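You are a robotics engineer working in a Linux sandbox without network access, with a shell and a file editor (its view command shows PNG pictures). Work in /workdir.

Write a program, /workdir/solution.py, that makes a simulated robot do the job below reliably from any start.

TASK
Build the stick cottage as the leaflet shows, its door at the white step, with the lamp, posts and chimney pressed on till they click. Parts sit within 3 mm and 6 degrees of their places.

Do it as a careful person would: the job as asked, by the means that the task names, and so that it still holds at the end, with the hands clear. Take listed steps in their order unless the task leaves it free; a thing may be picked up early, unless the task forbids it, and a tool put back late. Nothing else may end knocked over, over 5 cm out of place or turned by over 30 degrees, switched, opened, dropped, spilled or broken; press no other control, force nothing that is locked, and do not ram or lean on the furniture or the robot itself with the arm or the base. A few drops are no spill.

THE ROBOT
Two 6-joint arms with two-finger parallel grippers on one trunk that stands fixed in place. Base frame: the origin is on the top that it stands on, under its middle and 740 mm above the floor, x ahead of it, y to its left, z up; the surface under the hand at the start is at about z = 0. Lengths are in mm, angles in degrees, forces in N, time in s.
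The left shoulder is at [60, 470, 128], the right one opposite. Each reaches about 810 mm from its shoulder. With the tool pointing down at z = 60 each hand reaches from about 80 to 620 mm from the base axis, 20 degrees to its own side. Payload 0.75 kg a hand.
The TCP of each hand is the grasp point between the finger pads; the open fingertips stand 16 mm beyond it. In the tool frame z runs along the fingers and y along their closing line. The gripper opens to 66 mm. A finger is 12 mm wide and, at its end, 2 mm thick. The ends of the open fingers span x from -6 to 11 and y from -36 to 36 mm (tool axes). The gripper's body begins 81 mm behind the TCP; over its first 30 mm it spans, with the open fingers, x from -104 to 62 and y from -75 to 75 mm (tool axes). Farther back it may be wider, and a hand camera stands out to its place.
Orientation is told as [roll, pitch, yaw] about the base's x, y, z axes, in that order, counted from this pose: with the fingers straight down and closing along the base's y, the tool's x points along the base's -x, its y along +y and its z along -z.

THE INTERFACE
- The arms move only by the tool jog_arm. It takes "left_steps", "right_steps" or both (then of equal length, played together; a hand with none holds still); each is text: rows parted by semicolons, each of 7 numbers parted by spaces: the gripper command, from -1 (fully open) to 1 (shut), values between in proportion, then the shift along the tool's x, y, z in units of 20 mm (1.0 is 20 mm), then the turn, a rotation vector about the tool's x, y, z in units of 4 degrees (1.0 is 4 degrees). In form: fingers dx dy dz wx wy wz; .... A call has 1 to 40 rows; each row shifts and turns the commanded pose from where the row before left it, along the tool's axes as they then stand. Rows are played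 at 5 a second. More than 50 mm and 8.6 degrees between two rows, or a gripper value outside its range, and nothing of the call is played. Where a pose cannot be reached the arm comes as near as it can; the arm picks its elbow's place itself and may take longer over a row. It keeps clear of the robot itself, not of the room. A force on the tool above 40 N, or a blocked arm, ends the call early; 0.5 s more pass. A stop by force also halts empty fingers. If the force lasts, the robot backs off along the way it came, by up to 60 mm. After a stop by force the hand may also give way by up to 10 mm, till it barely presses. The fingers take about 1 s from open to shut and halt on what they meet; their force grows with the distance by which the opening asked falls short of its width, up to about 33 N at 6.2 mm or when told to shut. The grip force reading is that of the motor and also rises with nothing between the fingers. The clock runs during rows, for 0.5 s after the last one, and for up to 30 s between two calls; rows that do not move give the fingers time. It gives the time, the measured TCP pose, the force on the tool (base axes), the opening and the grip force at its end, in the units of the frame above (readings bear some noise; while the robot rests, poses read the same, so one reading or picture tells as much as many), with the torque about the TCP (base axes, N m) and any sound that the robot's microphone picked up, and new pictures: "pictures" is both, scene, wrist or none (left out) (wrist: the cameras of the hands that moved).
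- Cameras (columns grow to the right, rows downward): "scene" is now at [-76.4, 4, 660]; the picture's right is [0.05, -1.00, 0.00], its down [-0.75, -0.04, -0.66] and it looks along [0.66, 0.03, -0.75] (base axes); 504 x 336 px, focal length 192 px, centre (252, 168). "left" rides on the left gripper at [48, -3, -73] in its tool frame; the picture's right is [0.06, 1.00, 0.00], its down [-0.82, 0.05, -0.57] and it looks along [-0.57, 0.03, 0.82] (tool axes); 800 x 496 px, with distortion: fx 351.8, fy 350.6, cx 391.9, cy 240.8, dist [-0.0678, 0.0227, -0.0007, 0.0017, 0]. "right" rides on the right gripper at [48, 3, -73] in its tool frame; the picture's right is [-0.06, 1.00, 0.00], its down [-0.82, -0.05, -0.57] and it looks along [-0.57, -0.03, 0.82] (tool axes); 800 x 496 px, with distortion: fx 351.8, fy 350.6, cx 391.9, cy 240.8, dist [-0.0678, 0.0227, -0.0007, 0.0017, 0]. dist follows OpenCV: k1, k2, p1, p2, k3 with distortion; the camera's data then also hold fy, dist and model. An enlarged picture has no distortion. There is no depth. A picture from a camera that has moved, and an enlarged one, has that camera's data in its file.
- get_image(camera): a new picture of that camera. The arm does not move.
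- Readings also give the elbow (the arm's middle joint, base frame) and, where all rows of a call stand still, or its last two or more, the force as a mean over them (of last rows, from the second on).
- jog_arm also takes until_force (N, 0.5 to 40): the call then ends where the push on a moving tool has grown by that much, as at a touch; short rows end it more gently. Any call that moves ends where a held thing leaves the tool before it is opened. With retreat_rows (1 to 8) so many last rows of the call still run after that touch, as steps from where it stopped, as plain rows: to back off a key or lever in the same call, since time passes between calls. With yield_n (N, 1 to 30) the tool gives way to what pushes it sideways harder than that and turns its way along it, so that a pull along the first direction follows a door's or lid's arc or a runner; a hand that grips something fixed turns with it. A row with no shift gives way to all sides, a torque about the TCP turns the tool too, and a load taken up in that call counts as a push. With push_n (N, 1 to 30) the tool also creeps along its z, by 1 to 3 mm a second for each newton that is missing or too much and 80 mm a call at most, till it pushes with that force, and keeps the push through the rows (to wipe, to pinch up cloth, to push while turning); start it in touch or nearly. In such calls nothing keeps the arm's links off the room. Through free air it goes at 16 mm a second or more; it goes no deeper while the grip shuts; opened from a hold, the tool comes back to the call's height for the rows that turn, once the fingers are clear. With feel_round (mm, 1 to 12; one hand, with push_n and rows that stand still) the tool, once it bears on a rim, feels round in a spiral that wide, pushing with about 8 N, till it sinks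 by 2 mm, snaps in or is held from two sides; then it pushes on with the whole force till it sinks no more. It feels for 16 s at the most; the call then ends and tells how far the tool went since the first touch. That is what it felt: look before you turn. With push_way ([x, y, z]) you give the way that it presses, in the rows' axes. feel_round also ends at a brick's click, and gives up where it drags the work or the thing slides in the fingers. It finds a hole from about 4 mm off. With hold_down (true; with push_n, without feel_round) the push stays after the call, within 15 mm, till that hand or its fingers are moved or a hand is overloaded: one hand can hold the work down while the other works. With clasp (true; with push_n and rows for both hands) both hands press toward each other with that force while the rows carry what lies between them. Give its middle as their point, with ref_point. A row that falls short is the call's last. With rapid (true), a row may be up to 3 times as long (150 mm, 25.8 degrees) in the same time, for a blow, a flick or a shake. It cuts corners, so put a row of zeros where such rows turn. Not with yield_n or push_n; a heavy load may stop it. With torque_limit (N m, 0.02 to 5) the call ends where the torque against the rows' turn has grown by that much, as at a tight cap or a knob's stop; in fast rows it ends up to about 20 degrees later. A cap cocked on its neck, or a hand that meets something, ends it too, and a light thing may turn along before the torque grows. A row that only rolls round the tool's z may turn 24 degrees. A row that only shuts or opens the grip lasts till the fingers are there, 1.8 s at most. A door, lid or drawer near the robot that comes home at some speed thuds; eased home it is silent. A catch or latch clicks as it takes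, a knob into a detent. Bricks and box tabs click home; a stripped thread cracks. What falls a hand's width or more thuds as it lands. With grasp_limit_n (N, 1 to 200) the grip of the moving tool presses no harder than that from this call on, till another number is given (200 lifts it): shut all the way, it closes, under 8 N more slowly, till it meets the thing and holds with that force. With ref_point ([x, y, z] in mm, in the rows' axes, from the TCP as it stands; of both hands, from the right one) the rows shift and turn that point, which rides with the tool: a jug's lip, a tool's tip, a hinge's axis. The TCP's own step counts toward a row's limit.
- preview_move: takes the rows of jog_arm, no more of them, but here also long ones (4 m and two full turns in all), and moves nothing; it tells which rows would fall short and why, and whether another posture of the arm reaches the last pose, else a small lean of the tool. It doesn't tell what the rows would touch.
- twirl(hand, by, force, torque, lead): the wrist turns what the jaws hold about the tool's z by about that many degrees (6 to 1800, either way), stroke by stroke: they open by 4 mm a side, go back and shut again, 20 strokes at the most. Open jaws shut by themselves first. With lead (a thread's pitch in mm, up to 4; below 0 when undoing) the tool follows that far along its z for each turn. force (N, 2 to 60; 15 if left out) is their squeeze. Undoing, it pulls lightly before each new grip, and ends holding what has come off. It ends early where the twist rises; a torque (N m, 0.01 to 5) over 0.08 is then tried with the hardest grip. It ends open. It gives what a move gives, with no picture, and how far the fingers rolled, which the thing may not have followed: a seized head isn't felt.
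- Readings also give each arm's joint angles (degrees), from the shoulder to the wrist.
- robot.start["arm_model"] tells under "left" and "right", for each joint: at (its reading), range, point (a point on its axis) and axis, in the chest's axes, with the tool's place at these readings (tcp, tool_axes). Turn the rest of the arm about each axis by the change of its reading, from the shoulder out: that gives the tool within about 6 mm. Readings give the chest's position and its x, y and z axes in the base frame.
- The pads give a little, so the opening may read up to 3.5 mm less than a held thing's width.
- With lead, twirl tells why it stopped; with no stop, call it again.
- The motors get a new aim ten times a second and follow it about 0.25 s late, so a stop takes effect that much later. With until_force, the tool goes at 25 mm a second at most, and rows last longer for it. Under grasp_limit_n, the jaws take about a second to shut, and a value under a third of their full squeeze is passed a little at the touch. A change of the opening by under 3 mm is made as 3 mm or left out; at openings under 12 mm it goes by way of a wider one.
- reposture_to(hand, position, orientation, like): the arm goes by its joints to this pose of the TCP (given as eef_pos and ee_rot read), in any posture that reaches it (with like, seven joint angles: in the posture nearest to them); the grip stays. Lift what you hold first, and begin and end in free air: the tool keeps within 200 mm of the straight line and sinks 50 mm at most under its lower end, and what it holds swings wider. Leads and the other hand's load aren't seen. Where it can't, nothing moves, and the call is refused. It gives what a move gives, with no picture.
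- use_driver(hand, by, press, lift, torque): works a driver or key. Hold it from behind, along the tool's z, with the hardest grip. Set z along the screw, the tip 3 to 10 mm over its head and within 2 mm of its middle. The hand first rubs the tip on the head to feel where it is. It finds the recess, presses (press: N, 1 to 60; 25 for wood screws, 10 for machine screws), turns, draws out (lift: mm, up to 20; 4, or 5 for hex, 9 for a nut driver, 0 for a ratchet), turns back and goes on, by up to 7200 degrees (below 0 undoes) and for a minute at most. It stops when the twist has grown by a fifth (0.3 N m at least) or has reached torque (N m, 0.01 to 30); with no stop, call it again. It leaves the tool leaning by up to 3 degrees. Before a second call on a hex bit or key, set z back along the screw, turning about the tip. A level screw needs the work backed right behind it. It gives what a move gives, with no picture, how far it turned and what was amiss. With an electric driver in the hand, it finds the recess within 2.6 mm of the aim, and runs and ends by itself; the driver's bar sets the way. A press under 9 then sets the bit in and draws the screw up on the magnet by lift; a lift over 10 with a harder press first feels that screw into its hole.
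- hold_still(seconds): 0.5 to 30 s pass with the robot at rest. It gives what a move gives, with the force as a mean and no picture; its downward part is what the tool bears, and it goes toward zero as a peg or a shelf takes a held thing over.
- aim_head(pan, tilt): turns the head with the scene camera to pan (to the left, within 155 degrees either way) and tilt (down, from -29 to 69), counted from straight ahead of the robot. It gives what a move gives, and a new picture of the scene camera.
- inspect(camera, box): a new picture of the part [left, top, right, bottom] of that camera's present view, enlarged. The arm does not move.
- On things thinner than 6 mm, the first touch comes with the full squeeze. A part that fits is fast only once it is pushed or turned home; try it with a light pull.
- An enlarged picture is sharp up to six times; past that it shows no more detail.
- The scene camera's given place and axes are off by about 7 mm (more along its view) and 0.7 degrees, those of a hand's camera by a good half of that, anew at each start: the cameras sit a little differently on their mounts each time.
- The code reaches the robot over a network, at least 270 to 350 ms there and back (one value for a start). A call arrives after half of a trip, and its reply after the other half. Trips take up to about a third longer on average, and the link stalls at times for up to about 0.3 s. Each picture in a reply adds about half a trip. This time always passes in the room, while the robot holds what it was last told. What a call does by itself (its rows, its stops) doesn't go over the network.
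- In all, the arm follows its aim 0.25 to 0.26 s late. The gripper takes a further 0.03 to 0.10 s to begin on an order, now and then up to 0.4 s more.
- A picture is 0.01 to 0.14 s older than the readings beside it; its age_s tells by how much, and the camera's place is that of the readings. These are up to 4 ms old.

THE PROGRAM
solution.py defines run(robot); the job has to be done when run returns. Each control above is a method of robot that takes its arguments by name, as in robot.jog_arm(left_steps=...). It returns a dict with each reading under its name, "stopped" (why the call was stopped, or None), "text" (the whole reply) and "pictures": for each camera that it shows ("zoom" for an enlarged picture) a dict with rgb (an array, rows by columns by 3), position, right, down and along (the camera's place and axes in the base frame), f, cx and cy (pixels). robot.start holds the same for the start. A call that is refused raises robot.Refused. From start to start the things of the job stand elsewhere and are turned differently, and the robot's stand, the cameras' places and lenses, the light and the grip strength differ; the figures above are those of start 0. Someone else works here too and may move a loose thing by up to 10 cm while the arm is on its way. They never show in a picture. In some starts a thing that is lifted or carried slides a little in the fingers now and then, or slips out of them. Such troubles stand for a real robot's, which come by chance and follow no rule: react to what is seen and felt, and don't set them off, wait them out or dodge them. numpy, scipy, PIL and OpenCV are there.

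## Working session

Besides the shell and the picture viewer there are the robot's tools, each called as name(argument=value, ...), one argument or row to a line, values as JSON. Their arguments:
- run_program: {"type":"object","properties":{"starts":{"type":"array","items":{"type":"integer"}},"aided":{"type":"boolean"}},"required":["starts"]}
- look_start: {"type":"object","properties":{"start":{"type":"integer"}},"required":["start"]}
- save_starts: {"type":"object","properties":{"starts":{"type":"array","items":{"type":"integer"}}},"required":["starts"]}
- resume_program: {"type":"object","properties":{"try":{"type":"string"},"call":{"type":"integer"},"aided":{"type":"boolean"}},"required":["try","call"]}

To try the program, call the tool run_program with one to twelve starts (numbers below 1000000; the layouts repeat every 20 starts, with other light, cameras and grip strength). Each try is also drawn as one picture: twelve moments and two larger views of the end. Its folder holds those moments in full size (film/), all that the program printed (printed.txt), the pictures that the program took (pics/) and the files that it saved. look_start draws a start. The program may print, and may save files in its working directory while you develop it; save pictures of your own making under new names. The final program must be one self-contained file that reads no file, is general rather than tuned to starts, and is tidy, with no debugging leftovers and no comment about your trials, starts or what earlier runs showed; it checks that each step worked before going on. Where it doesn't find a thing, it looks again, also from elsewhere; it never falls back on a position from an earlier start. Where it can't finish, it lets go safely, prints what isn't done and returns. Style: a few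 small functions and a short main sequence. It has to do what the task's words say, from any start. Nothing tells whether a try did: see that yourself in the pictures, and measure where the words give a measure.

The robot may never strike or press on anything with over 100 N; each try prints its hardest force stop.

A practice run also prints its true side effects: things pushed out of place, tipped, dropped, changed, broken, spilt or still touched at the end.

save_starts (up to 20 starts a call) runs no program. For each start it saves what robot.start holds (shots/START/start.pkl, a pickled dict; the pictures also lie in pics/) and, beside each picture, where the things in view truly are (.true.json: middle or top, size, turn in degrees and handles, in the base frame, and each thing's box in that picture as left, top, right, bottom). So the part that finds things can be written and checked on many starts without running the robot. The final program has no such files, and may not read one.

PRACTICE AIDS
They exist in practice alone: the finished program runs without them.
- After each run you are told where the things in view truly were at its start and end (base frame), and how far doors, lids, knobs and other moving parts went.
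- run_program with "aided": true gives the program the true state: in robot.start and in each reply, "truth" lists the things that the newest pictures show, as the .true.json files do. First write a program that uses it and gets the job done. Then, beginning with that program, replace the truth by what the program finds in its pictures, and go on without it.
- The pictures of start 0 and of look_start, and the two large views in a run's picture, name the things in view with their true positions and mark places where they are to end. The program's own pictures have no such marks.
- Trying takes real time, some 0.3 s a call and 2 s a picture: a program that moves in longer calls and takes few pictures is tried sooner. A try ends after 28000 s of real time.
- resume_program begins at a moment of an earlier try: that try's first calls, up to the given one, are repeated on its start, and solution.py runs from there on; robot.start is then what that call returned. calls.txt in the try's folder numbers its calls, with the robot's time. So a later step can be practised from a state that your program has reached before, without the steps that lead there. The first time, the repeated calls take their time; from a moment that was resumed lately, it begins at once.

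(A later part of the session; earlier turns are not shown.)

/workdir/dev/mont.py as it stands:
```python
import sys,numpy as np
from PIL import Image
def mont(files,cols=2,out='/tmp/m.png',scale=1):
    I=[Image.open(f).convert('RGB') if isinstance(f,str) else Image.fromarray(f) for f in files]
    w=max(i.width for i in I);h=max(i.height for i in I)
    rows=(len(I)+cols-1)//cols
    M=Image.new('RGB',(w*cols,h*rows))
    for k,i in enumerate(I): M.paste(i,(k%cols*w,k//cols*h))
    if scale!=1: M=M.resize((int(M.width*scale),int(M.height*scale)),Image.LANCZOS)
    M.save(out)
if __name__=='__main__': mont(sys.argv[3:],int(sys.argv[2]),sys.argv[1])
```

View /tmp/a.png

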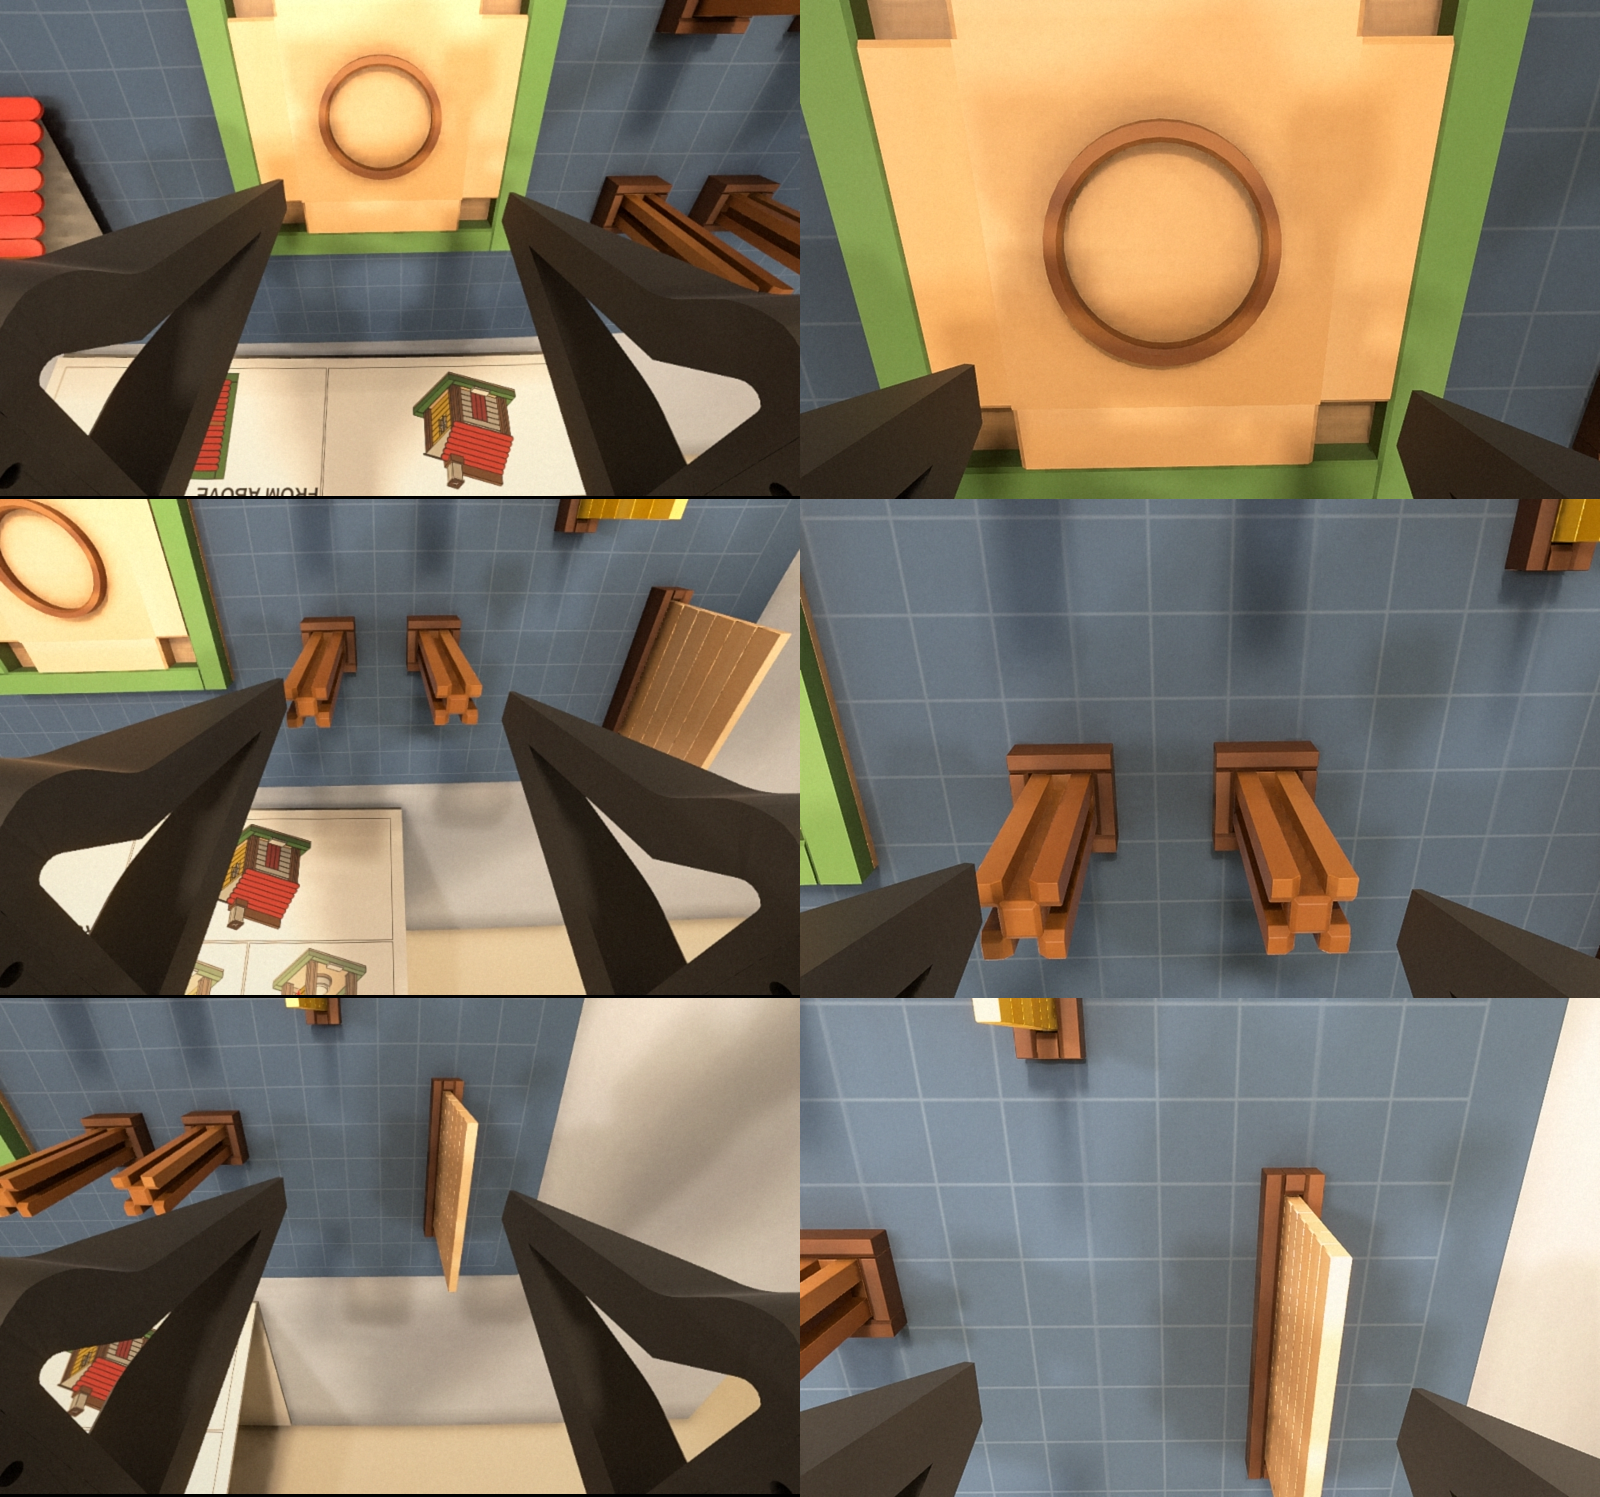

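View /tmp/b.png

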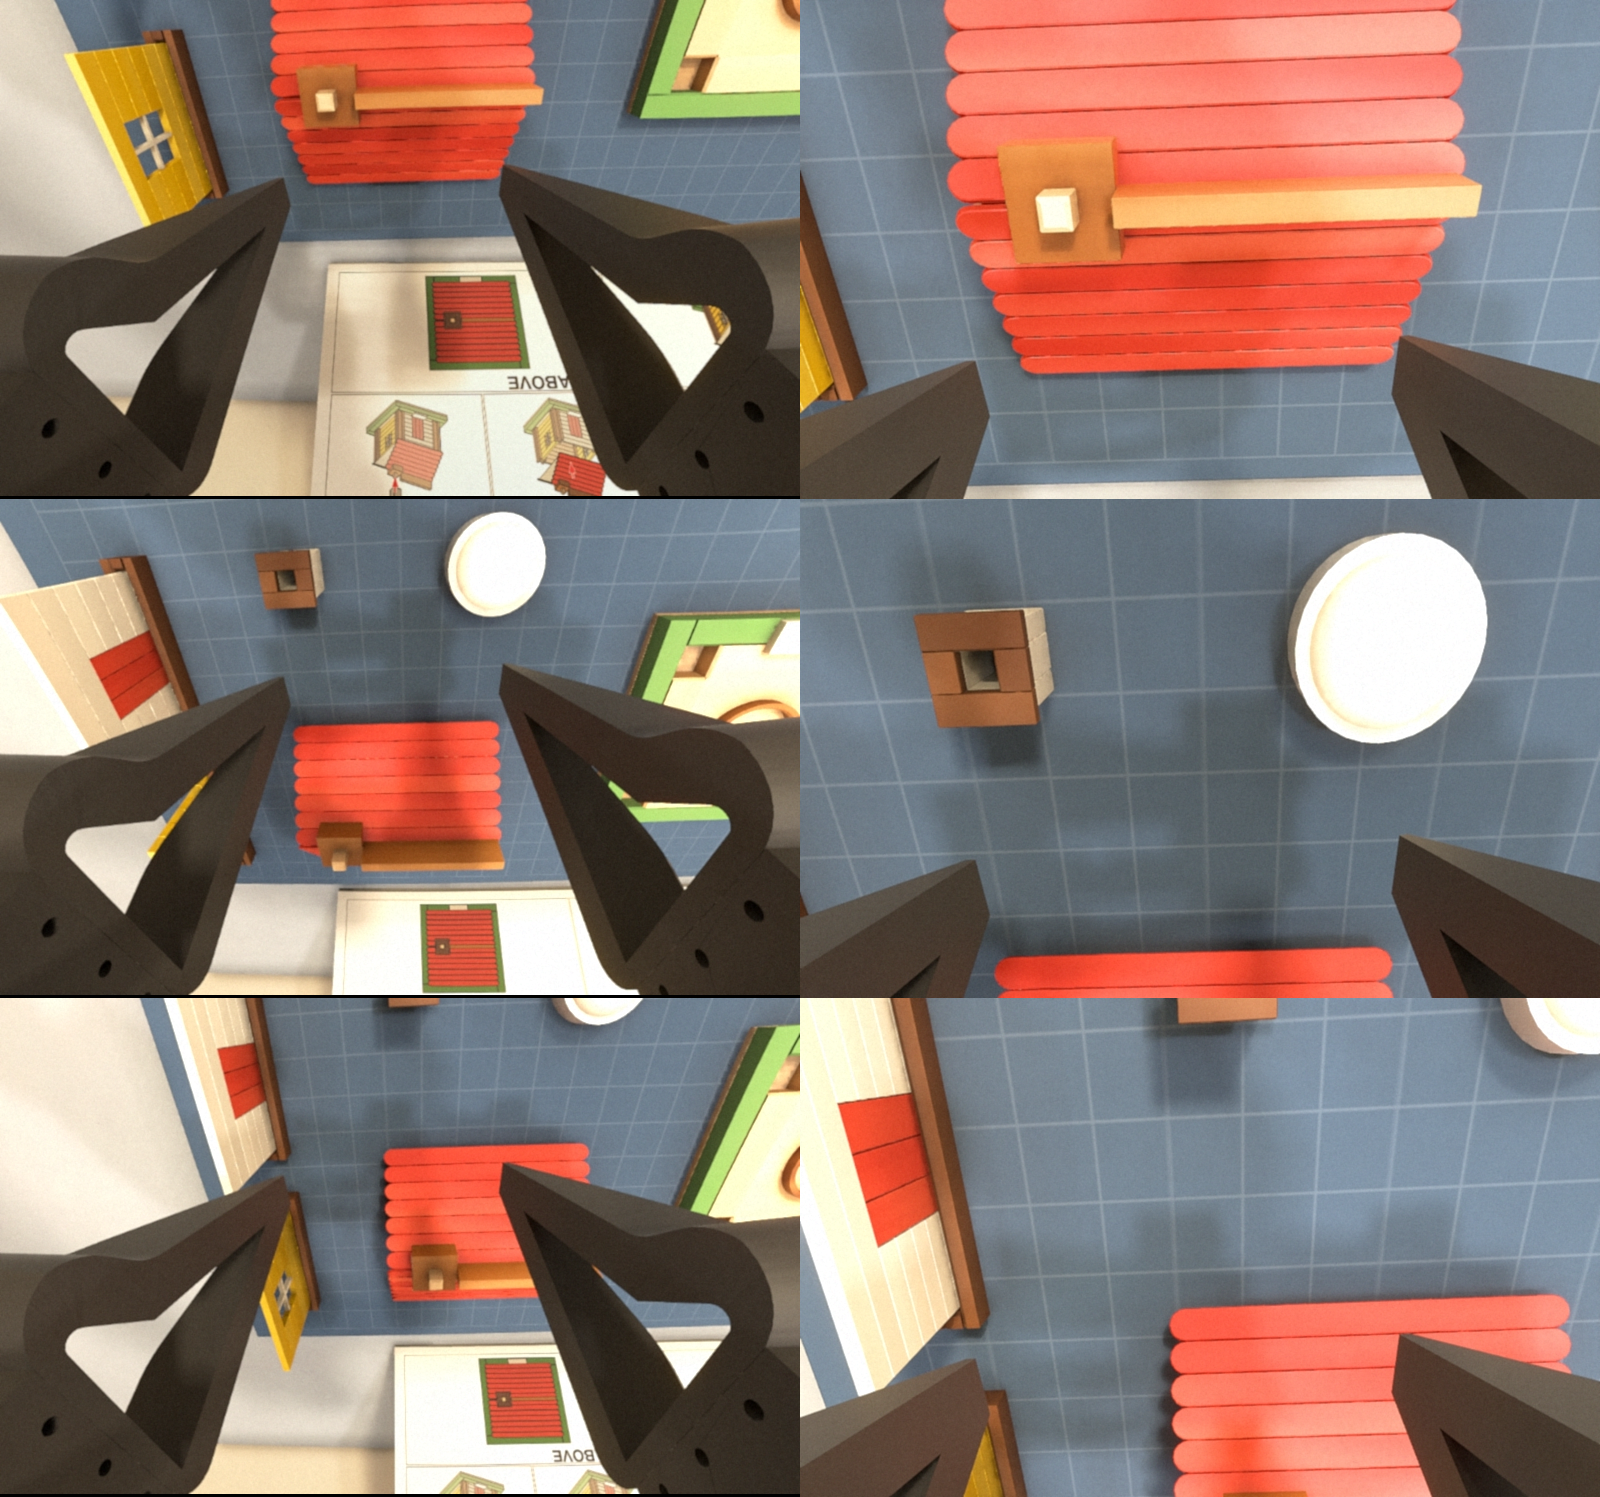

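View /tmp/c.png

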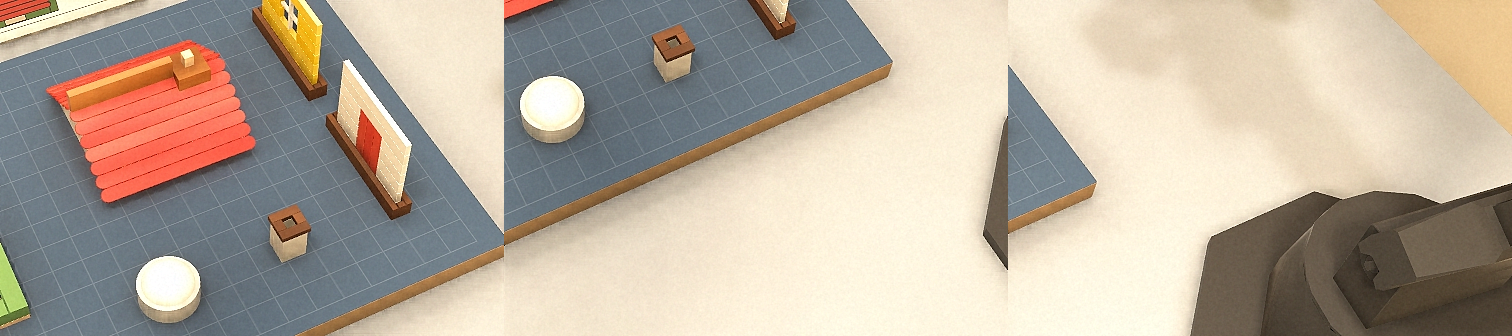

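```bash
cd /workdir; cat > dev/vis0.py <<'E'
import numpy as np, cv2
from scipy.spatial.transform import Rotation as Rot
TOP=19.0; PITCH=20.0
def frame(R=np.eye(3),p=(0,0,0)):
    T=np.eye(4); T[:3,:3]=R; T[:3,3]=p; return T
def twist(v): return frame(Rot.from_rotvec(v[3:]).as_matrix(),v[:3])
def flat(x,y,z=0,yaw=0): return frame(Rot.from_euler('z',yaw,degrees=True).as_matrix(),(x,y,z))
inv=np.linalg.inv
def apply(T,P): return np.asarray(P)@T[:3,:3].T+T[:3,3]
class View:
    def __init__(s,pic):
        s.rgb=np.asarray(pic['rgb'])
        s.K=np.array([[pic['f'],0,pic['cx']],[0,pic.get('fy',pic['f']),pic['cy']],[0,0,1.]])
        s.dist=np.array(pic.get('dist',np.zeros(5)),float)
        R=np.array([pic['right'],pic['down'],pic['along']]).T
        s.read=frame(Rot.from_matrix(R).as_matrix(),pic['position'])
    def pixels(s,P):
        P=np.asarray(P,float); z=np.maximum(P[...,2],1e-3)
        x,y=P[...,0]/z,P[...,1]/z
        k1,k2,p1,p2,k3=s.dist; r=np.minimum(x*x+y*y,4)
        g=1+r*(k1+r*(k2+r*k3))
        u=x*g+2*p1*x*y+p2*(r+2*x*x); v=y*g+p1*(r+2*y*y)+2*p2*x*y
        return np.stack([u*s.K[0,0]+s.K[0,2],v*s.K[1,1]+s.K[1,2]],-1)
    def rays(s,uv):
        xy=cv2.undistortPointsIter(np.asarray(uv,float).reshape(-1,1,2),s.K,s.dist,None,None,(3,20,1e-6)).reshape(-1,2)
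        return np.c_[xy,np.ones(len(xy))]
def blue_mask(rgb):
    c=cv2.GaussianBlur(rgb.astype(np.float32),(0,0),1.2)
    return (c[...,2]>1.08*c[...,0]+2)&(c[...,2]>0.92*c[...,1])
def grid_points(v,sig=1.3):
    g=np.log(v.rgb.astype(np.float32).mean(2)+10); g=cv2.GaussianBlur(g,(0,0),sig)
    d=lambda a,b: cv2.Sobel(g,cv2.CV_32F,a,b,ksize=3)/(8 if a+b==1 else 4)
    gx,gy,xx,yy,xy=d(1,0),d(0,1),d(2,0),d(0,2),d(1,1)
    root=np.hypot((xx-yy)/2,xy); lam=(xx+yy)/2-root
    ang=0.5*np.arctan2(2*xy,xx-yy)+np.pi/2; nx,ny=np.cos(ang),np.sin(ang)
    t=-(gx*nx+gy*ny)/np.minimum(lam,-1e-9)
    m=cv2.erode(blue_mask(v.rgb).astype(np.uint8),np.ones((7,7)),borderValue=0)>0
    if m.sum()<500: return None
    ok=m&(abs(t)<0.55)&(-lam>0.45*np.percentile(-lam[m],95))&(root>-0.35*lam)
    y,x=np.nonzero(ok); n=np.c_[nx[ok],ny[ok]]
    uv=np.c_[x,y]+n*t[ok][:,None]
    a=v.rays(uv); b=v.rays(uv+n[:,::-1]*[1,-1])
    N=np.cross(a,b); N/=np.linalg.norm(N,axis=1)[:,None]
    return uv,a,N
def grid_pose(v,guess):
    uv,a,N=grid_points(v); T=guess.copy()
    idx=np.arange(len(a))
    for tol in (.25,.2,.15,.1,.07,.05,.05):
        M=N@T[:3,:3].T; k=(abs(M[:,1])<abs(M[:,0])).astype(int); e=M[idx,k]
        J=np.cross(M,np.eye(3)[k]); w=1/(1+(e/tol*2)**2)**2
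        d=np.linalg.solve((J.T*w)@J+1e-2*np.eye(3),-(J.T*w)@e)
        T[:3,:3]=Rot.from_rotvec(d).as_matrix()@T[:3,:3]
    keep=abs(e)<.15; a,k,uv=a[keep],1-k[keep],uv[keep]; idx=np.arange(len(a))
    D=a@T[:3,:3].T; s=D[idx,k]/-D[:,2]
    hs=(T[2,3]-TOP)*np.linspace(.8,1.2,161)
    Z=np.exp(2j*np.pi/PITCH*hs[:,None]*s); Z=np.stack([Z[:,k==j].sum(1) for j in (0,1)],1)
    b=abs(Z).sum(1).argmax(); T[2,3]=TOP+hs[b]
    T[:2,3]+=(-np.angle(Z[b])/2/np.pi*PITCH-T[:2,3]+PITCH/2)%PITCH-PITCH/2
    for tol in (4,3,2,1.5,1,1,.7,.7,.7):
        D=a@T[:3,:3].T; L=(TOP-T[2,3])/D[:,2]; P=D*L[:,None]
        e=(P[idx,k]+T[k,3]+PITCH/2)%PITCH-PITCH/2
        G=np.eye(3)[k]; G[:,2]=-D[idx,k]/D[:,2]
        sc=v.K[0,0]/L/np.linalg.norm(G,axis=1)
        J=np.c_[G,np.cross(P,G)]*sc[:,None]; e=e*sc; w=1/(1+(e/tol)**2)**2
        H=(J.T*w)@J
        d=np.linalg.solve(H+1e-6*np.eye(6),-(J.T*w)@e)
        T[:3,3]+=d[:3]; T[:3,:3]=Rot.from_rotvec(d[3:]).as_matrix()@T[:3,:3]
    inl=abs(e)<1
    return T,dict(n=len(e),inl=inl.mean(),rms=e[inl].std(),sd=np.sqrt(np.diag(inv(H)))[:3]*.3,uv=uv,e=e)
def ortho(v,T,z,x0,x1,y0,y1,res=4):
    X,Y=np.meshgrid(np.arange(x1,x0,-1/res),np.arange(y1,y0,-1/res),indexing='ij')
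    uv=v.pixels(apply(inv(T),np.stack([X,Y,X*0+z],-1))).astype(np.float32)
    return cv2.remap(v.rgb,uv[...,0],uv[...,1],cv2.INTER_CUBIC)
E
cat > /tmp/t.py <<'E'
import sys; sys.path.insert(0,'dev')
from vis0 import *; import pickle,time,json
from mont import mont
log=pickle.load(open('runs/004_start0/log.pkl','rb'))
np.set_printoptions(precision=2,suppress=True,linewidth=200)
B=flat(367,-6,0,1.0); O=[]
for r in log[:12]:
    v=View(list(r['pictures'].values())[0]); g=inv(B)@v.read
    t=time.time();T,q=grid_pose(v,g)
    print(v.rgb.shape,v.K[0],g[:3,3],'dp',T[:3,3]-g[:3,3],'dr',Rot.from_matrix(T[:3,:3]@g[:3,:3].T).as_rotvec(degrees=True),q['n'],round(q['inl'],2),round(q['rms'],2),q['sd'],round(time.time()-t,2))
for s in range(20):
    d=pickle.load(open(f'shots/{s}/start.pkl','rb'))
    b=[x for x in json.load(open(f'shots/{s}/pics/000_scene.true.json'))['things'] if 'board' in x['name']][0]
    B=flat(*b['centre'][:2],0,b['yaw']+90)
    for h in ('left','right'):
        v=View(d['pictures'][h]); g=inv(B)@v.read
        try:T,q=grid_pose(v,g)
        except Exception as e: print(s,h,e); continue
        print(s,h,v.K[0],g[:3,3],'dp',T[:3,3]-g[:3,3],'dr',Rot.from_matrix(T[:3,:3]@g[:3,:3].T).as_rotvec(degrees=True),q['n'],round(q['inl'],2),round(q['rms'],2),q['sd'])
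E
python3 /tmp/t.py
```

```text
(496, 800, 3) [351.8   0.  391.9] [-34.56  -3.3  173.5 ] dp [-2.43 -5.39  3.67] dr [ 0.4   0.63 -2.71] 3903 0.99 0.28 [0.02 0.02 0.01] 0.32
(499, 800, 3) [675.    0.  385.3] [-34.56  -3.3  173.5 ] dp [-4.27  5.36 22.  ] dr [12.72  5.98  1.04] 1545 0.11 0.33 [0.2  0.29 0.14] 0.07
(496, 800, 3) [351.8   0.  391.9] [-11.1  148.92 208.5 ] dp [-3.04 -5.97  3.68] dr [ 0.2   0.7  -2.54] 4537 1.0 0.25 [0.03 0.02 0.02] 0.1
(499, 800, 3) [675.    0.  385.3] [-11.1  148.92 208.6 ] dp [-2.93 -6.03  3.69] dr [ 0.2   0.77 -2.53] 6001 0.77 0.28 [0.03 0.02 0.01] 0.11
(496, 800, 3) [351.8   0.  391.9] [ -7.89 269.88 213.5 ] dp [-3.61 -6.35  3.63] dr [-0.04  0.73 -2.45] 4132 1.0 0.23 [0.03 0.02 0.02] 0.06
(499, 800, 3) [675.    0.  385.3] [ -7.99 269.98 213.5 ] dp [-3.85 -6.13  3.39] dr [-0.14  0.67 -2.45] 5153 0.99 0.29 [0.02 0.03 0.01] 0.07
(496, 800, 3) [351.8   0.  391.9] [  21.21 -194.2   215.1 ] dp [ -4.28 -12.68   9.95] dr [0.56 0.65 2.17] 3038 0.97 0.25 [0.06 0.03 0.02] 0.06
(499, 800, 3) [675.    0.  385.3] [  21.22 -194.1   215.1 ] dp [-4.32  7.08 10.03] dr [0.57 0.65 2.17] 4167 1.0 0.26 [0.03 0.03 0.01] 0.07
(496, 800, 3) [351.8   0.  391.9] [-105.51 -188.99  185.  ] dp [ -4.6  -11.34  10.31] dr [0.35 0.72 1.94] 4995 0.98 0.27 [0.01 0.02 0.01] 0.08
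(499, 800, 3) [675.    0.  385.3] [-105.52 -189.09  185.  ] dp [ -4.46 -11.68  10.5 ] dr [0.44 0.82 1.96] 6495 0.88 0.33 [0.03 0.02 0.01] 0.11
(496, 800, 3) [351.8   0.  391.9] [ -69.79 -239.52  210.8 ] dp [-4.55  8.18  9.99] dr [0.56 0.65 2.03] 4326 0.97 0.28 [0.03 0.03 0.02] 0.07
(499, 800, 3) [675.    0.  385.3] [ -69.79 -239.42  210.9 ] dp [-4.63  7.93  9.96] dr [0.57 0.65 2.03] 5596 0.98 0.31 [0.04 0.03 0.01] 0.08
0 left [351.8   0.  391.9] [-69.82  91.23 330.9 ] dp [-14.42   4.12  10.22] dr [-1.32  2.16 -2.96] 4809 0.52 0.5 [0.16 0.09 0.07]
0 right [351.8   0.  391.9] [ -82.27 -238.2   332.6 ] dp [-25.46   7.89   9.95] dr [0.47 0.61 2.39] 3376 0.96 0.32 [0.08 0.05 0.04]
1 left [351.8   0.  391.9] [-24.3  45.2 302. ] dp [-22.28  14.24   2.23] dr [-2.42  2.34 -1.57] 4271 0.9 0.36 [0.06 0.03 0.02]
1 right [351.8   0.  391.9] [ -38.6 -191.   302.9] dp [-20.84   8.88   1.11] dr [-0.62 -1.81  3.77] 3018 1.0 0.28 [0.08 0.04 0.03]
2 left [351.8   0.  391.9] [-17.23  49.91 301.7 ] dp [-25.06  11.12   7.27] dr [-1.92  0.09 -0.14] 4626 0.97 0.31 [0.06 0.03 0.02]
2 right [351.8   0.  391.9] [ -27.99 -256.85  346.6 ] dp [-47.88  11.58   0.71] dr [-0.15 -1.27  1.69] 2770 0.97 0.33 [0.13 0.07 0.05]
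3 left [351.8   0.  391.9] [-125.5   96.4  302. ] dp [-18.62  10.94   3.67] dr [-1.29  2.    1.61] 6733 0.99 0.27 [0.04 0.02 0.01]
3 right [351.8   0.  391.9] [-108.3 -270.   431.8] dp [-42.44  26.02   6.04] dr [1.3  0.52 0.33] 3626 0.85 0.4 [0.17 0.12 0.07]
4 left [351.8   0.  391.9] [-98.7  85.5 303.3] dp [-18.51  -2.9    7.49] dr [-1.1   1.67 -2.8 ] 6677 0.99 0.24 [0.04 0.02 0.01]
4 right [351.8   0.  391.9] [-132.2 -144.   342.7] dp [-21.97  -7.96  -4.39] dr [ 2.54 -0.15  1.78] 7052 0.99 0.26 [0.04 0.03 0.02]
5 left [351.8   0.  391.9] [ 36.7  70.1 301.5] dp [-16.69   6.99  -2.08] dr [-0.15 -1.21 -2.9 ] 3918 0.99 0.26 [0.12 0.04 0.03]
5 right [351.8   0.  391.9] [  14.2 -240.5  304.5] dp [-24.31  -5.1   -1.66] dr [ 4.21 -0.02 -3.14] 3499 0.99 0.28 [0.11 0.04 0.04]
6 left [351.8   0.  391.9] [-127.8   68.9  350.8] dp [-17.92  -7.68  -1.62] dr [ 1.2  -1.1  -1.26] 6345 0.98 0.31 [0.05 0.03 0.02]
6 right [351.8   0.  391.9] [-117.8 -174.4  341.5] dp [-20.15 -12.73   3.09] dr [0.87 1.02 0.3 ] 5324 0.97 0.32 [0.05 0.04 0.02]
7 left [351.8   0.  391.9] [-31.1  34.3 353.6] dp [-15.21  17.68   5.46] dr [-1.55  3.34  1.32] 4053 0.89 0.38 [0.1  0.05 0.03]
7 right [351.8   0.  391.9] [   9.  -176.   303.3] dp [-16.95   3.45   6.96] dr [0.21 2.08 1.15] 3513 0.98 0.32 [0.1  0.04 0.03]
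8 left [351.8   0.  391.9] [-23.1  20.9 302.2] dp [-9.23 -4.2   8.14] dr [0.66 4.19 1.89] 5138 0.4 0.49 [0.15 0.07 0.05]
8 right [351.8   0.  391.9] [  32.7 -214.9  304. ] dp [-31.06  42.18  -5.79] dr [-3.8   0.53  4.71] 3000 0.99 0.23 [0.15 0.06 0.04]
9 left [351.8   0.  391.9] [-61.6 102.9 329. ] dp [-13.51  13.59   1.88] dr [-0.53  4.09  1.27] 5925 0.99 0.27 [0.05 0.03 0.01]
9 right [351.8   0.  391.9] [ -28.3 -194.   302.6] dp [-19.67 -10.82   9.43] dr [0.13 2.24 0.86] 3451 0.92 0.31 [0.09 0.04 0.03]
10 left [351.8   0.  391.9] [-12.4  62.1 301.7] dp [-29.85   8.24   1.54] dr [-1.66 -2.01  0.63] 5562 0.99 0.29 [0.06 0.03 0.02]
10 right [351.8   0.  391.9] [  -7.7 -200.5  304.1] dp [-12.18   4.23  -8.27] dr [-3.32 -0.97  5.69] 2875 0.99 0.22 [0.11 0.05 0.04]
11 left [351.8   0.  391.9] [-85.7 103.1 301.6] dp [-24.7    9.34  11.42] dr [-0.32 -1.99  1.37] 4113 0.96 0.35 [0.06 0.04 0.02]
11 right [351.8   0.  391.9] [-108.3 -211.   368. ] dp [-38.42  -8.84  -2.01] dr [1.62 0.85 1.23] 5006 0.99 0.27 [0.07 0.04 0.03]
12 left [351.8   0.  391.9] [-95.83  90.99 303.6 ] dp [-3.32  7.72 14.52] dr [1.92 4.51 2.7 ] 6214 0.38 0.48 [0.1  0.06 0.04]
12 right [351.8   0.  391.9] [ -83.62 -172.37  302.  ] dp [-16.54  13.57   3.09] dr [1.67 2.   5.69] 4890 0.55 0.51 [0.12 0.12 0.05]
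13 left [351.8   0.  391.9] [-99.4  80.  303.9] dp [7.41 5.62 9.87] dr [3.06 4.77 2.71] 5783 0.4 0.43 [0.09 0.05 0.03]
13 right [351.8   0.  391.9] [ -74.6 -179.8  302.3] dp [-1.29 -9.81 -1.33] dr [-0.85 -1.56  1.2 ] 689 0.96 0.29 [0.24 0.08 0.18]
14 left [351.8   0.  391.9] [-29.7  87.  337.5] dp [-20.52  12.9   -0.61] dr [-0.39  0.14  0.24] 4863 0.98 0.3 [0.08 0.04 0.02]
14 right [351.8   0.  391.9] [ -51.  -197.2  303.3] dp [-20.93  -9.5    4.74] dr [5.67 2.63 2.3 ] 3770 0.97 0.31 [0.07 0.04 0.03]
15 left [351.8   0.  391.9] [ 27.2  42.4 301.6] dp [-17.63  16.05   3.8 ] dr [ 0.81  1.52 -0.77] 5386 0.99 0.24 [0.08 0.03 0.02]
15 right [351.8   0.  391.9] [  88.8 -353.9  338.4] dp [ -7.58  -3.13 -24.12] dr [44.79  1.25  5.74] 1580 0.63 0.38 [0.25 0.24 0.14]
16 left [351.8   0.  391.9] [-87.9  56.9 347. ] dp [-14.98   9.57   1.17] dr [ 3.01 -0.91  2.51] 4683 0.83 0.43 [0.08 0.06 0.04]
16 right [351.8   0.  391.9] [ -43.6 -180.   303.3] dp [-18.13  -9.96  -4.25] dr [-0.98  0.98 -0.59] 4187 0.99 0.3 [0.07 0.03 0.03]
17 left [351.8   0.  391.9] [-32.7 100.4 302.8] dp [-21.21  16.25   5.05] dr [-0.81  1.68 -0.04] 4958 0.98 0.31 [0.06 0.03 0.02]
17 right [351.8   0.  391.9] [ -66.5 -222.9  366.1] dp [-15.55   7.26  -0.47] dr [1.21 0.8  2.21] 3474 0.98 0.32 [0.1  0.05 0.04]
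18 left [351.8   0.  391.9] [-124.7   43.6  301.8] dp [-21.85   5.89  -1.98] dr [-1.85 -1.22 -1.09] 6659 0.99 0.3 [0.03 0.02 0.01]
18 right [351.8   0.  391.9] [-109.2 -159.7  358.9] dp [-17.86 -24.99   3.22] dr [-1.05  0.8  -2.78] 5283 0.99 0.32 [0.06 0.04 0.02]
19 left [351.8   0.  391.9] [ 68.77  78.01 302.7 ] dp [-20.81   7.95   0.32] dr [0.35 0.11 0.71] 4979 1.0 0.23 [0.14 0.03 0.02]
19 right [351.8   0.  391.9] [  59.49 -173.26  302.8 ] dp [-23.16  -1.39 -31.93] dr [6.65 0.07 1.78] 3310 0.43 0.43 [0.39 0.06 0.08]
```

```bash
cd /workdir; python3 - <<'E'
s=open('dev/vis0.py').read()
a=s.index('def grid_points'); b=s.index('def grid_pose')
s=s[:a]+'''def grid_points(v):
    sig=1.5*(v.K[0,0]/352)**.6
    g=np.log(v.rgb.astype(np.float32).mean(2)+10)
    x=np.arange(-int(4*sig),int(4*sig)+1); G=np.exp(-x*x/2/sig**2); G/=G.sum()
    K=[G,G*x/sig**2,G*(x*x-(G*x*x).sum())/sig**4]
    gx,gy,xx,yy,xy=[cv2.sepFilter2D(g,-1,K[i],K[j]) for i,j in ((1,0),(0,1),(2,0),(0,2),(1,1))]
    root=np.hypot((xx-yy)/2,xy); lam=(xx+yy)/2-root
    ang=0.5*np.arctan2(2*xy,xx-yy)+np.pi/2; nx,ny=np.cos(ang),np.sin(ang)
    t=-(gx*nx+gy*ny)/np.minimum(lam,-1e-9)
    m=cv2.erode(blue_mask(v.rgb).astype(np.uint8),np.ones((7,7)),borderValue=0)>0
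    if m.sum()<500: return None
    ok=m&(abs(t)<0.55)&(-lam>0.4*np.percentile(-lam[m],95))&(root>-0.35*lam)
    y,x=np.nonzero(ok); n=np.c_[nx[ok],ny[ok]]
    uv=np.c_[x,y]+n*t[ok][:,None]
    a=v.rays(uv); b=v.rays(uv+n[:,::-1]*[1,-1])
    N=np.cross(a,b); N/=np.linalg.norm(N,axis=1)[:,None]
    return uv,a,N
'''+s[b:]
s=s.replace("    keep=abs(e)<.15;","    R1=T[:3,:3].copy(); keep=abs(e)<.15;").replace("dict(n=len(e),","dict(r1=Rot.from_matrix(T[:3,:3]@R1.T).as_rotvec(degrees=True),n=len(e),")
open('dev/vis0.py','w').write(s)
E
sed -i "s/,q\['sd'\]/,q['r1']/" /tmp/t.py; python3 /tmp/t.py | cut -c1-190 | sed 's/\[351.8   0.  391.9\]//'
```

```text
(496, 800, 3)  [-34.56  -3.3  173.5 ] dp [-2.44 -5.37  3.68] dr [ 0.4   0.63 -2.71] 3615 0.98 0.3 [ 0.92 -0.05  0.03] 0.3
(499, 800, 3) [675.    0.  385.3] [-34.56  -3.3  173.5 ] dp [  7.04  -6.36 -23.53] dr [ 6.04  6.8  -0.25] 840 0.08 0.31 [-0.4   3.77  0.42] 0.1
(496, 800, 3)  [-11.1  148.92 208.5 ] dp [-3.05 -5.98  3.68] dr [ 0.2   0.7  -2.54] 4169 0.99 0.27 [-0.79 -0.78 -0.14] 0.24
(499, 800, 3) [675.    0.  385.3] [-11.1  148.92 208.6 ] dp [-2.82 -6.16  3.67] dr [ 0.24  0.8  -2.54] 4499 0.98 0.29 [ 0.4  -0.14 -0.01] 0.1
(496, 800, 3)  [ -7.89 269.88 213.5 ] dp [-3.63 -6.37  3.64] dr [-0.03  0.73 -2.45] 3824 0.99 0.25 [ 1.14 -0.96  0.07] 0.1
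(499, 800, 3) [675.    0.  385.3] [ -7.99 269.98 213.5 ] dp [-3.69 -6.13  3.48] dr [-0.15  0.72 -2.45] 4884 1.0 0.3 [-0.32  0.15 -0.03] 0.09
(496, 800, 3)  [  21.21 -194.2   215.1 ] dp [ -4.27 -12.7    9.93] dr [0.56 0.65 2.17] 2847 0.95 0.26 [ 1.23 -1.63 -0.16] 0.07
(499, 800, 3) [675.    0.  385.3] [  21.22 -194.1   215.1 ] dp [-4.14  6.9  10.02] dr [0.61 0.7  2.18] 3935 0.98 0.29 [0.07 0.02 0.04] 0.07
(496, 800, 3)  [-105.51 -188.99  185.  ] dp [ -4.6  -11.35  10.3 ] dr [0.36 0.72 1.94] 4656 0.98 0.28 [ 0.85 -0.35  0.19] 0.08
(499, 800, 3) [675.    0.  385.3] [-105.52 -189.09  185.  ] dp [-4.54  8.33 10.44] dr [0.44 0.79 1.96] 5676 0.96 0.35 [ 0.35 -0.23  0.05] 0.09
(496, 800, 3)  [ -69.79 -239.52  210.8 ] dp [-4.54  8.17  9.99] dr [0.57 0.66 2.04] 4001 0.96 0.29 [ 0.17 -0.85  0.1 ] 0.08
(499, 800, 3) [675.    0.  385.3] [ -69.79 -239.42  210.9 ] dp [-4.57  7.77  9.93] dr [0.62 0.66 2.03] 5283 0.98 0.35 [-0.29 -1.12 -0.07] 0.09
0 left  [-69.82  91.23 330.9 ] dp [-2.78 -5.69  3.57] dr [ 0.4   0.6  -2.78] 4362 0.97 0.31 [ 1.71 -1.43 -0.18]
0 right  [ -82.27 -238.2   332.6 ] dp [-5.34  7.93  9.96] dr [0.47 0.63 2.39] 3134 0.94 0.33 [-0.82 -1.71 -0.04]
1 left  [-24.3  45.2 302. ] dp [-2.22 14.21  2.24] dr [-2.42  2.35 -1.57] 3941 0.88 0.38 [-2.57 -0.66 -0.95]
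1 right  [ -38.6 -191.   302.9] dp [-0.78  8.86  1.12] dr [-0.62 -1.8   3.78] 2784 0.99 0.3 [-1.41 -1.95  0.18]
2 left  [-17.23  49.91 301.7 ] dp [-5.02 11.1   7.27] dr [-1.91  0.1  -0.13] 4292 0.95 0.33 [-1.49 -2.06 -0.31]
2 right  [ -27.99 -256.85  346.6 ] dp [-27.85  11.56   0.64] dr [-0.14 -1.27  1.7 ] 2539 0.95 0.35 [-1.96 -4.73 -0.51]
3 left  [-125.5   96.4  302. ] dp [ 1.37 10.93  3.67] dr [-1.28  1.99  1.61] 6147 0.98 0.29 [-2.01 -0.63  0.3 ]
3 right  [-108.3 -270.   431.8] dp [-22.79  22.75   4.96] dr [1.74 0.46 0.37] 3274 0.73 0.41 [-2.8  -3.07 -1.13]
4 left  [-98.7  85.5 303.3] dp [ 1.48 -2.92  7.49] dr [-1.1   1.66 -2.8 ] 6009 0.99 0.25 [-0.57 -1.25 -0.15]
4 right  [-132.2 -144.   342.7] dp [-1.98 -7.95 -4.38] dr [ 2.54 -0.16  1.78] 6452 0.99 0.29 [ 1.49 -1.58  0.03]
5 left  [ 36.7  70.1 301.5] dp [-16.69   7.01  -2.08] dr [-0.15 -1.21 -2.9 ] 3632 0.99 0.27 [-0.81 -1.73 -0.44]
5 right  [  14.2 -240.5  304.5] dp [-4.27 -5.15 -1.7 ] dr [ 4.22 -0.02 -3.13] 3180 0.98 0.29 [ 1.93 -0.84 -0.32]
6 left  [-127.8   68.9  350.8] dp [-17.96  -7.7   -1.62] dr [ 1.2  -1.11 -1.26] 5829 0.97 0.32 [ 0.45 -2.09 -0.08]
6 right  [-117.8 -174.4  341.5] dp [ -0.18 -12.76   3.07] dr [0.88 1.01 0.3 ] 4823 0.95 0.34 [ 1.82 -0.82 -0.13]
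7 left  [-31.1  34.3 353.6] dp [ 4.1  18.19  5.17] dr [-1.63  3.22  1.31] 3776 0.91 0.37 [-2.65 -0.56 -0.05]
7 right  [   9.  -176.   303.3] dp [-16.94   3.44   6.93] dr [0.21 2.08 1.16] 3132 0.96 0.34 [-1.41 -1.94 -0.07]
8 left  [-23.1  20.9 302.2] dp [-2.58 11.28  0.81] dr [-2.3   1.5   1.59] 4671 0.99 0.29 [-2.23 -1.03  0.09]
8 right  [  32.7 -214.9  304. ] dp [-10.91  42.05  -5.82] dr [-3.77  0.56  4.72] 2747 0.99 0.26 [-6.22 -3.27 -0.81]
9 left  [-61.6 102.9 329. ] dp [-20.1   -1.02  -9.03] dr [2.19 2.58 1.7 ] 5346 0.46 0.49 [-0.35 -2.47  0.19]
9 right  [ -28.3 -194.   302.6] dp [  0.42 -10.87   9.45] dr [0.14 2.26 0.86] 3151 0.89 0.34 [ 1.34 -0.83  0.08]
10 left  [-12.4  62.1 301.7] dp [-9.84 28.22  1.54] dr [-1.65 -2.01  0.63] 5038 0.99 0.31 [-3.09 -2.82 -0.44]
10 right  [  -7.7 -200.5  304.1] dp [-12.08   4.18  -8.26] dr [-3.32 -0.95  5.69] 2655 0.99 0.24 [-1.81 -2.11 -0.29]
11 left  [-85.7 103.1 301.6] dp [-4.89  9.45 11.29] dr [-0.34 -2.03  1.36] 3812 0.95 0.32 [-1.94 -2.71  0.33]
11 right  [-108.3 -211.   368. ] dp [-18.38  -8.88  -2.04] dr [1.63 0.86 1.23] 4598 0.99 0.28 [ 1.99 -1.94 -0.16]
12 left  [-95.83  90.99 303.6 ] dp [ 3.33 18.01  4.35] dr [-0.17  1.92  2.63] 5641 0.98 0.28 [-2.98 -1.16  0.04]
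12 right  [ -83.62 -172.37  302.  ] dp [-2.59 24.69  1.35] dr [-0.52  0.87  5.64] 4534 0.85 0.36 [-3.32 -1.5  -0.17]
13 left  [-99.4  80.  303.9] dp [5.43 6.1  9.17] dr [2.95 4.39 2.72] 5221 0.4 0.44 [-1.53  1.32  0.08]
13 right  [ -74.6 -179.8  302.3] dp [18.76 -9.77 -1.26] dr [-0.86 -1.55  1.2 ] 644 0.95 0.31 [1.75 2.07 0.69]
14 left  [-29.7  87.  337.5] dp [-0.39 12.92 -0.57] dr [-0.39  0.16  0.24] 4308 0.96 0.32 [-3.31 -1.6  -0.27]
14 right  [ -51.  -197.2  303.3] dp [-0.89 -9.53  4.73] dr [5.68 2.64 2.3 ] 3436 0.95 0.32 [ 3.03 -0.98  0.43]
15 left  [ 27.2  42.4 301.6] dp [ 2.41 16.02  3.81] dr [ 0.81  1.53 -0.77] 4853 0.99 0.26 [-1.15 -0.5  -0.45]
15 right  [  88.8 -353.9  338.4] dp [-12.7   -0.81 -42.42] dr [45.37  0.49  5.96] 1483 0.65 0.42 [ 0.05 -1.61 -0.04]
16 left  [-87.9  56.9 347. ] dp [-15.84  10.28   0.58] dr [ 2.89 -1.08  2.49] 4275 0.98 0.32 [-2.39 -1.57  0.08]
16 right  [ -43.6 -180.   303.3] dp [  1.96 -10.01  -4.24] dr [-0.97  0.99 -0.58] 3763 0.98 0.32 [ 1.76 -0.81  0.14]
17 left  [-32.7 100.4 302.8] dp [-1.23 16.24  5.06] dr [-0.8   1.67 -0.04] 4594 0.96 0.32 [-2.42 -1.05 -0.19]
17 right  [ -66.5 -222.9  366.1] dp [-15.54   7.24  -0.5 ] dr [1.22 0.8  2.21] 3215 0.97 0.33 [-0.12 -2.05 -0.  ]
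18 left  [-124.7   43.6  301.8] dp [-1.87  5.97 -2.02] dr [-1.86 -1.23 -1.09] 6086 0.98 0.3 [-2.42 -2.13 -0.41]
18 right  [-109.2 -159.7  358.9] dp [-14.08 -13.09   1.48] dr [-2.96  1.35 -2.96] 4804 0.6 0.48 [ 1.37 -0.99 -0.25]
19 left  [ 68.77  78.01 302.7 ] dp [-0.83  7.95  0.33] dr [0.35 0.11 0.71] 4486 0.99 0.24 [-0.32 -1.86 -0.15]
19 right  [  59.49 -173.26  302.8 ] dp [ -1.91  -1.36 -32.03] dr [6.68 0.35 1.77] 3016 0.43 0.43 [-1.37 -0.49  0.07]
```

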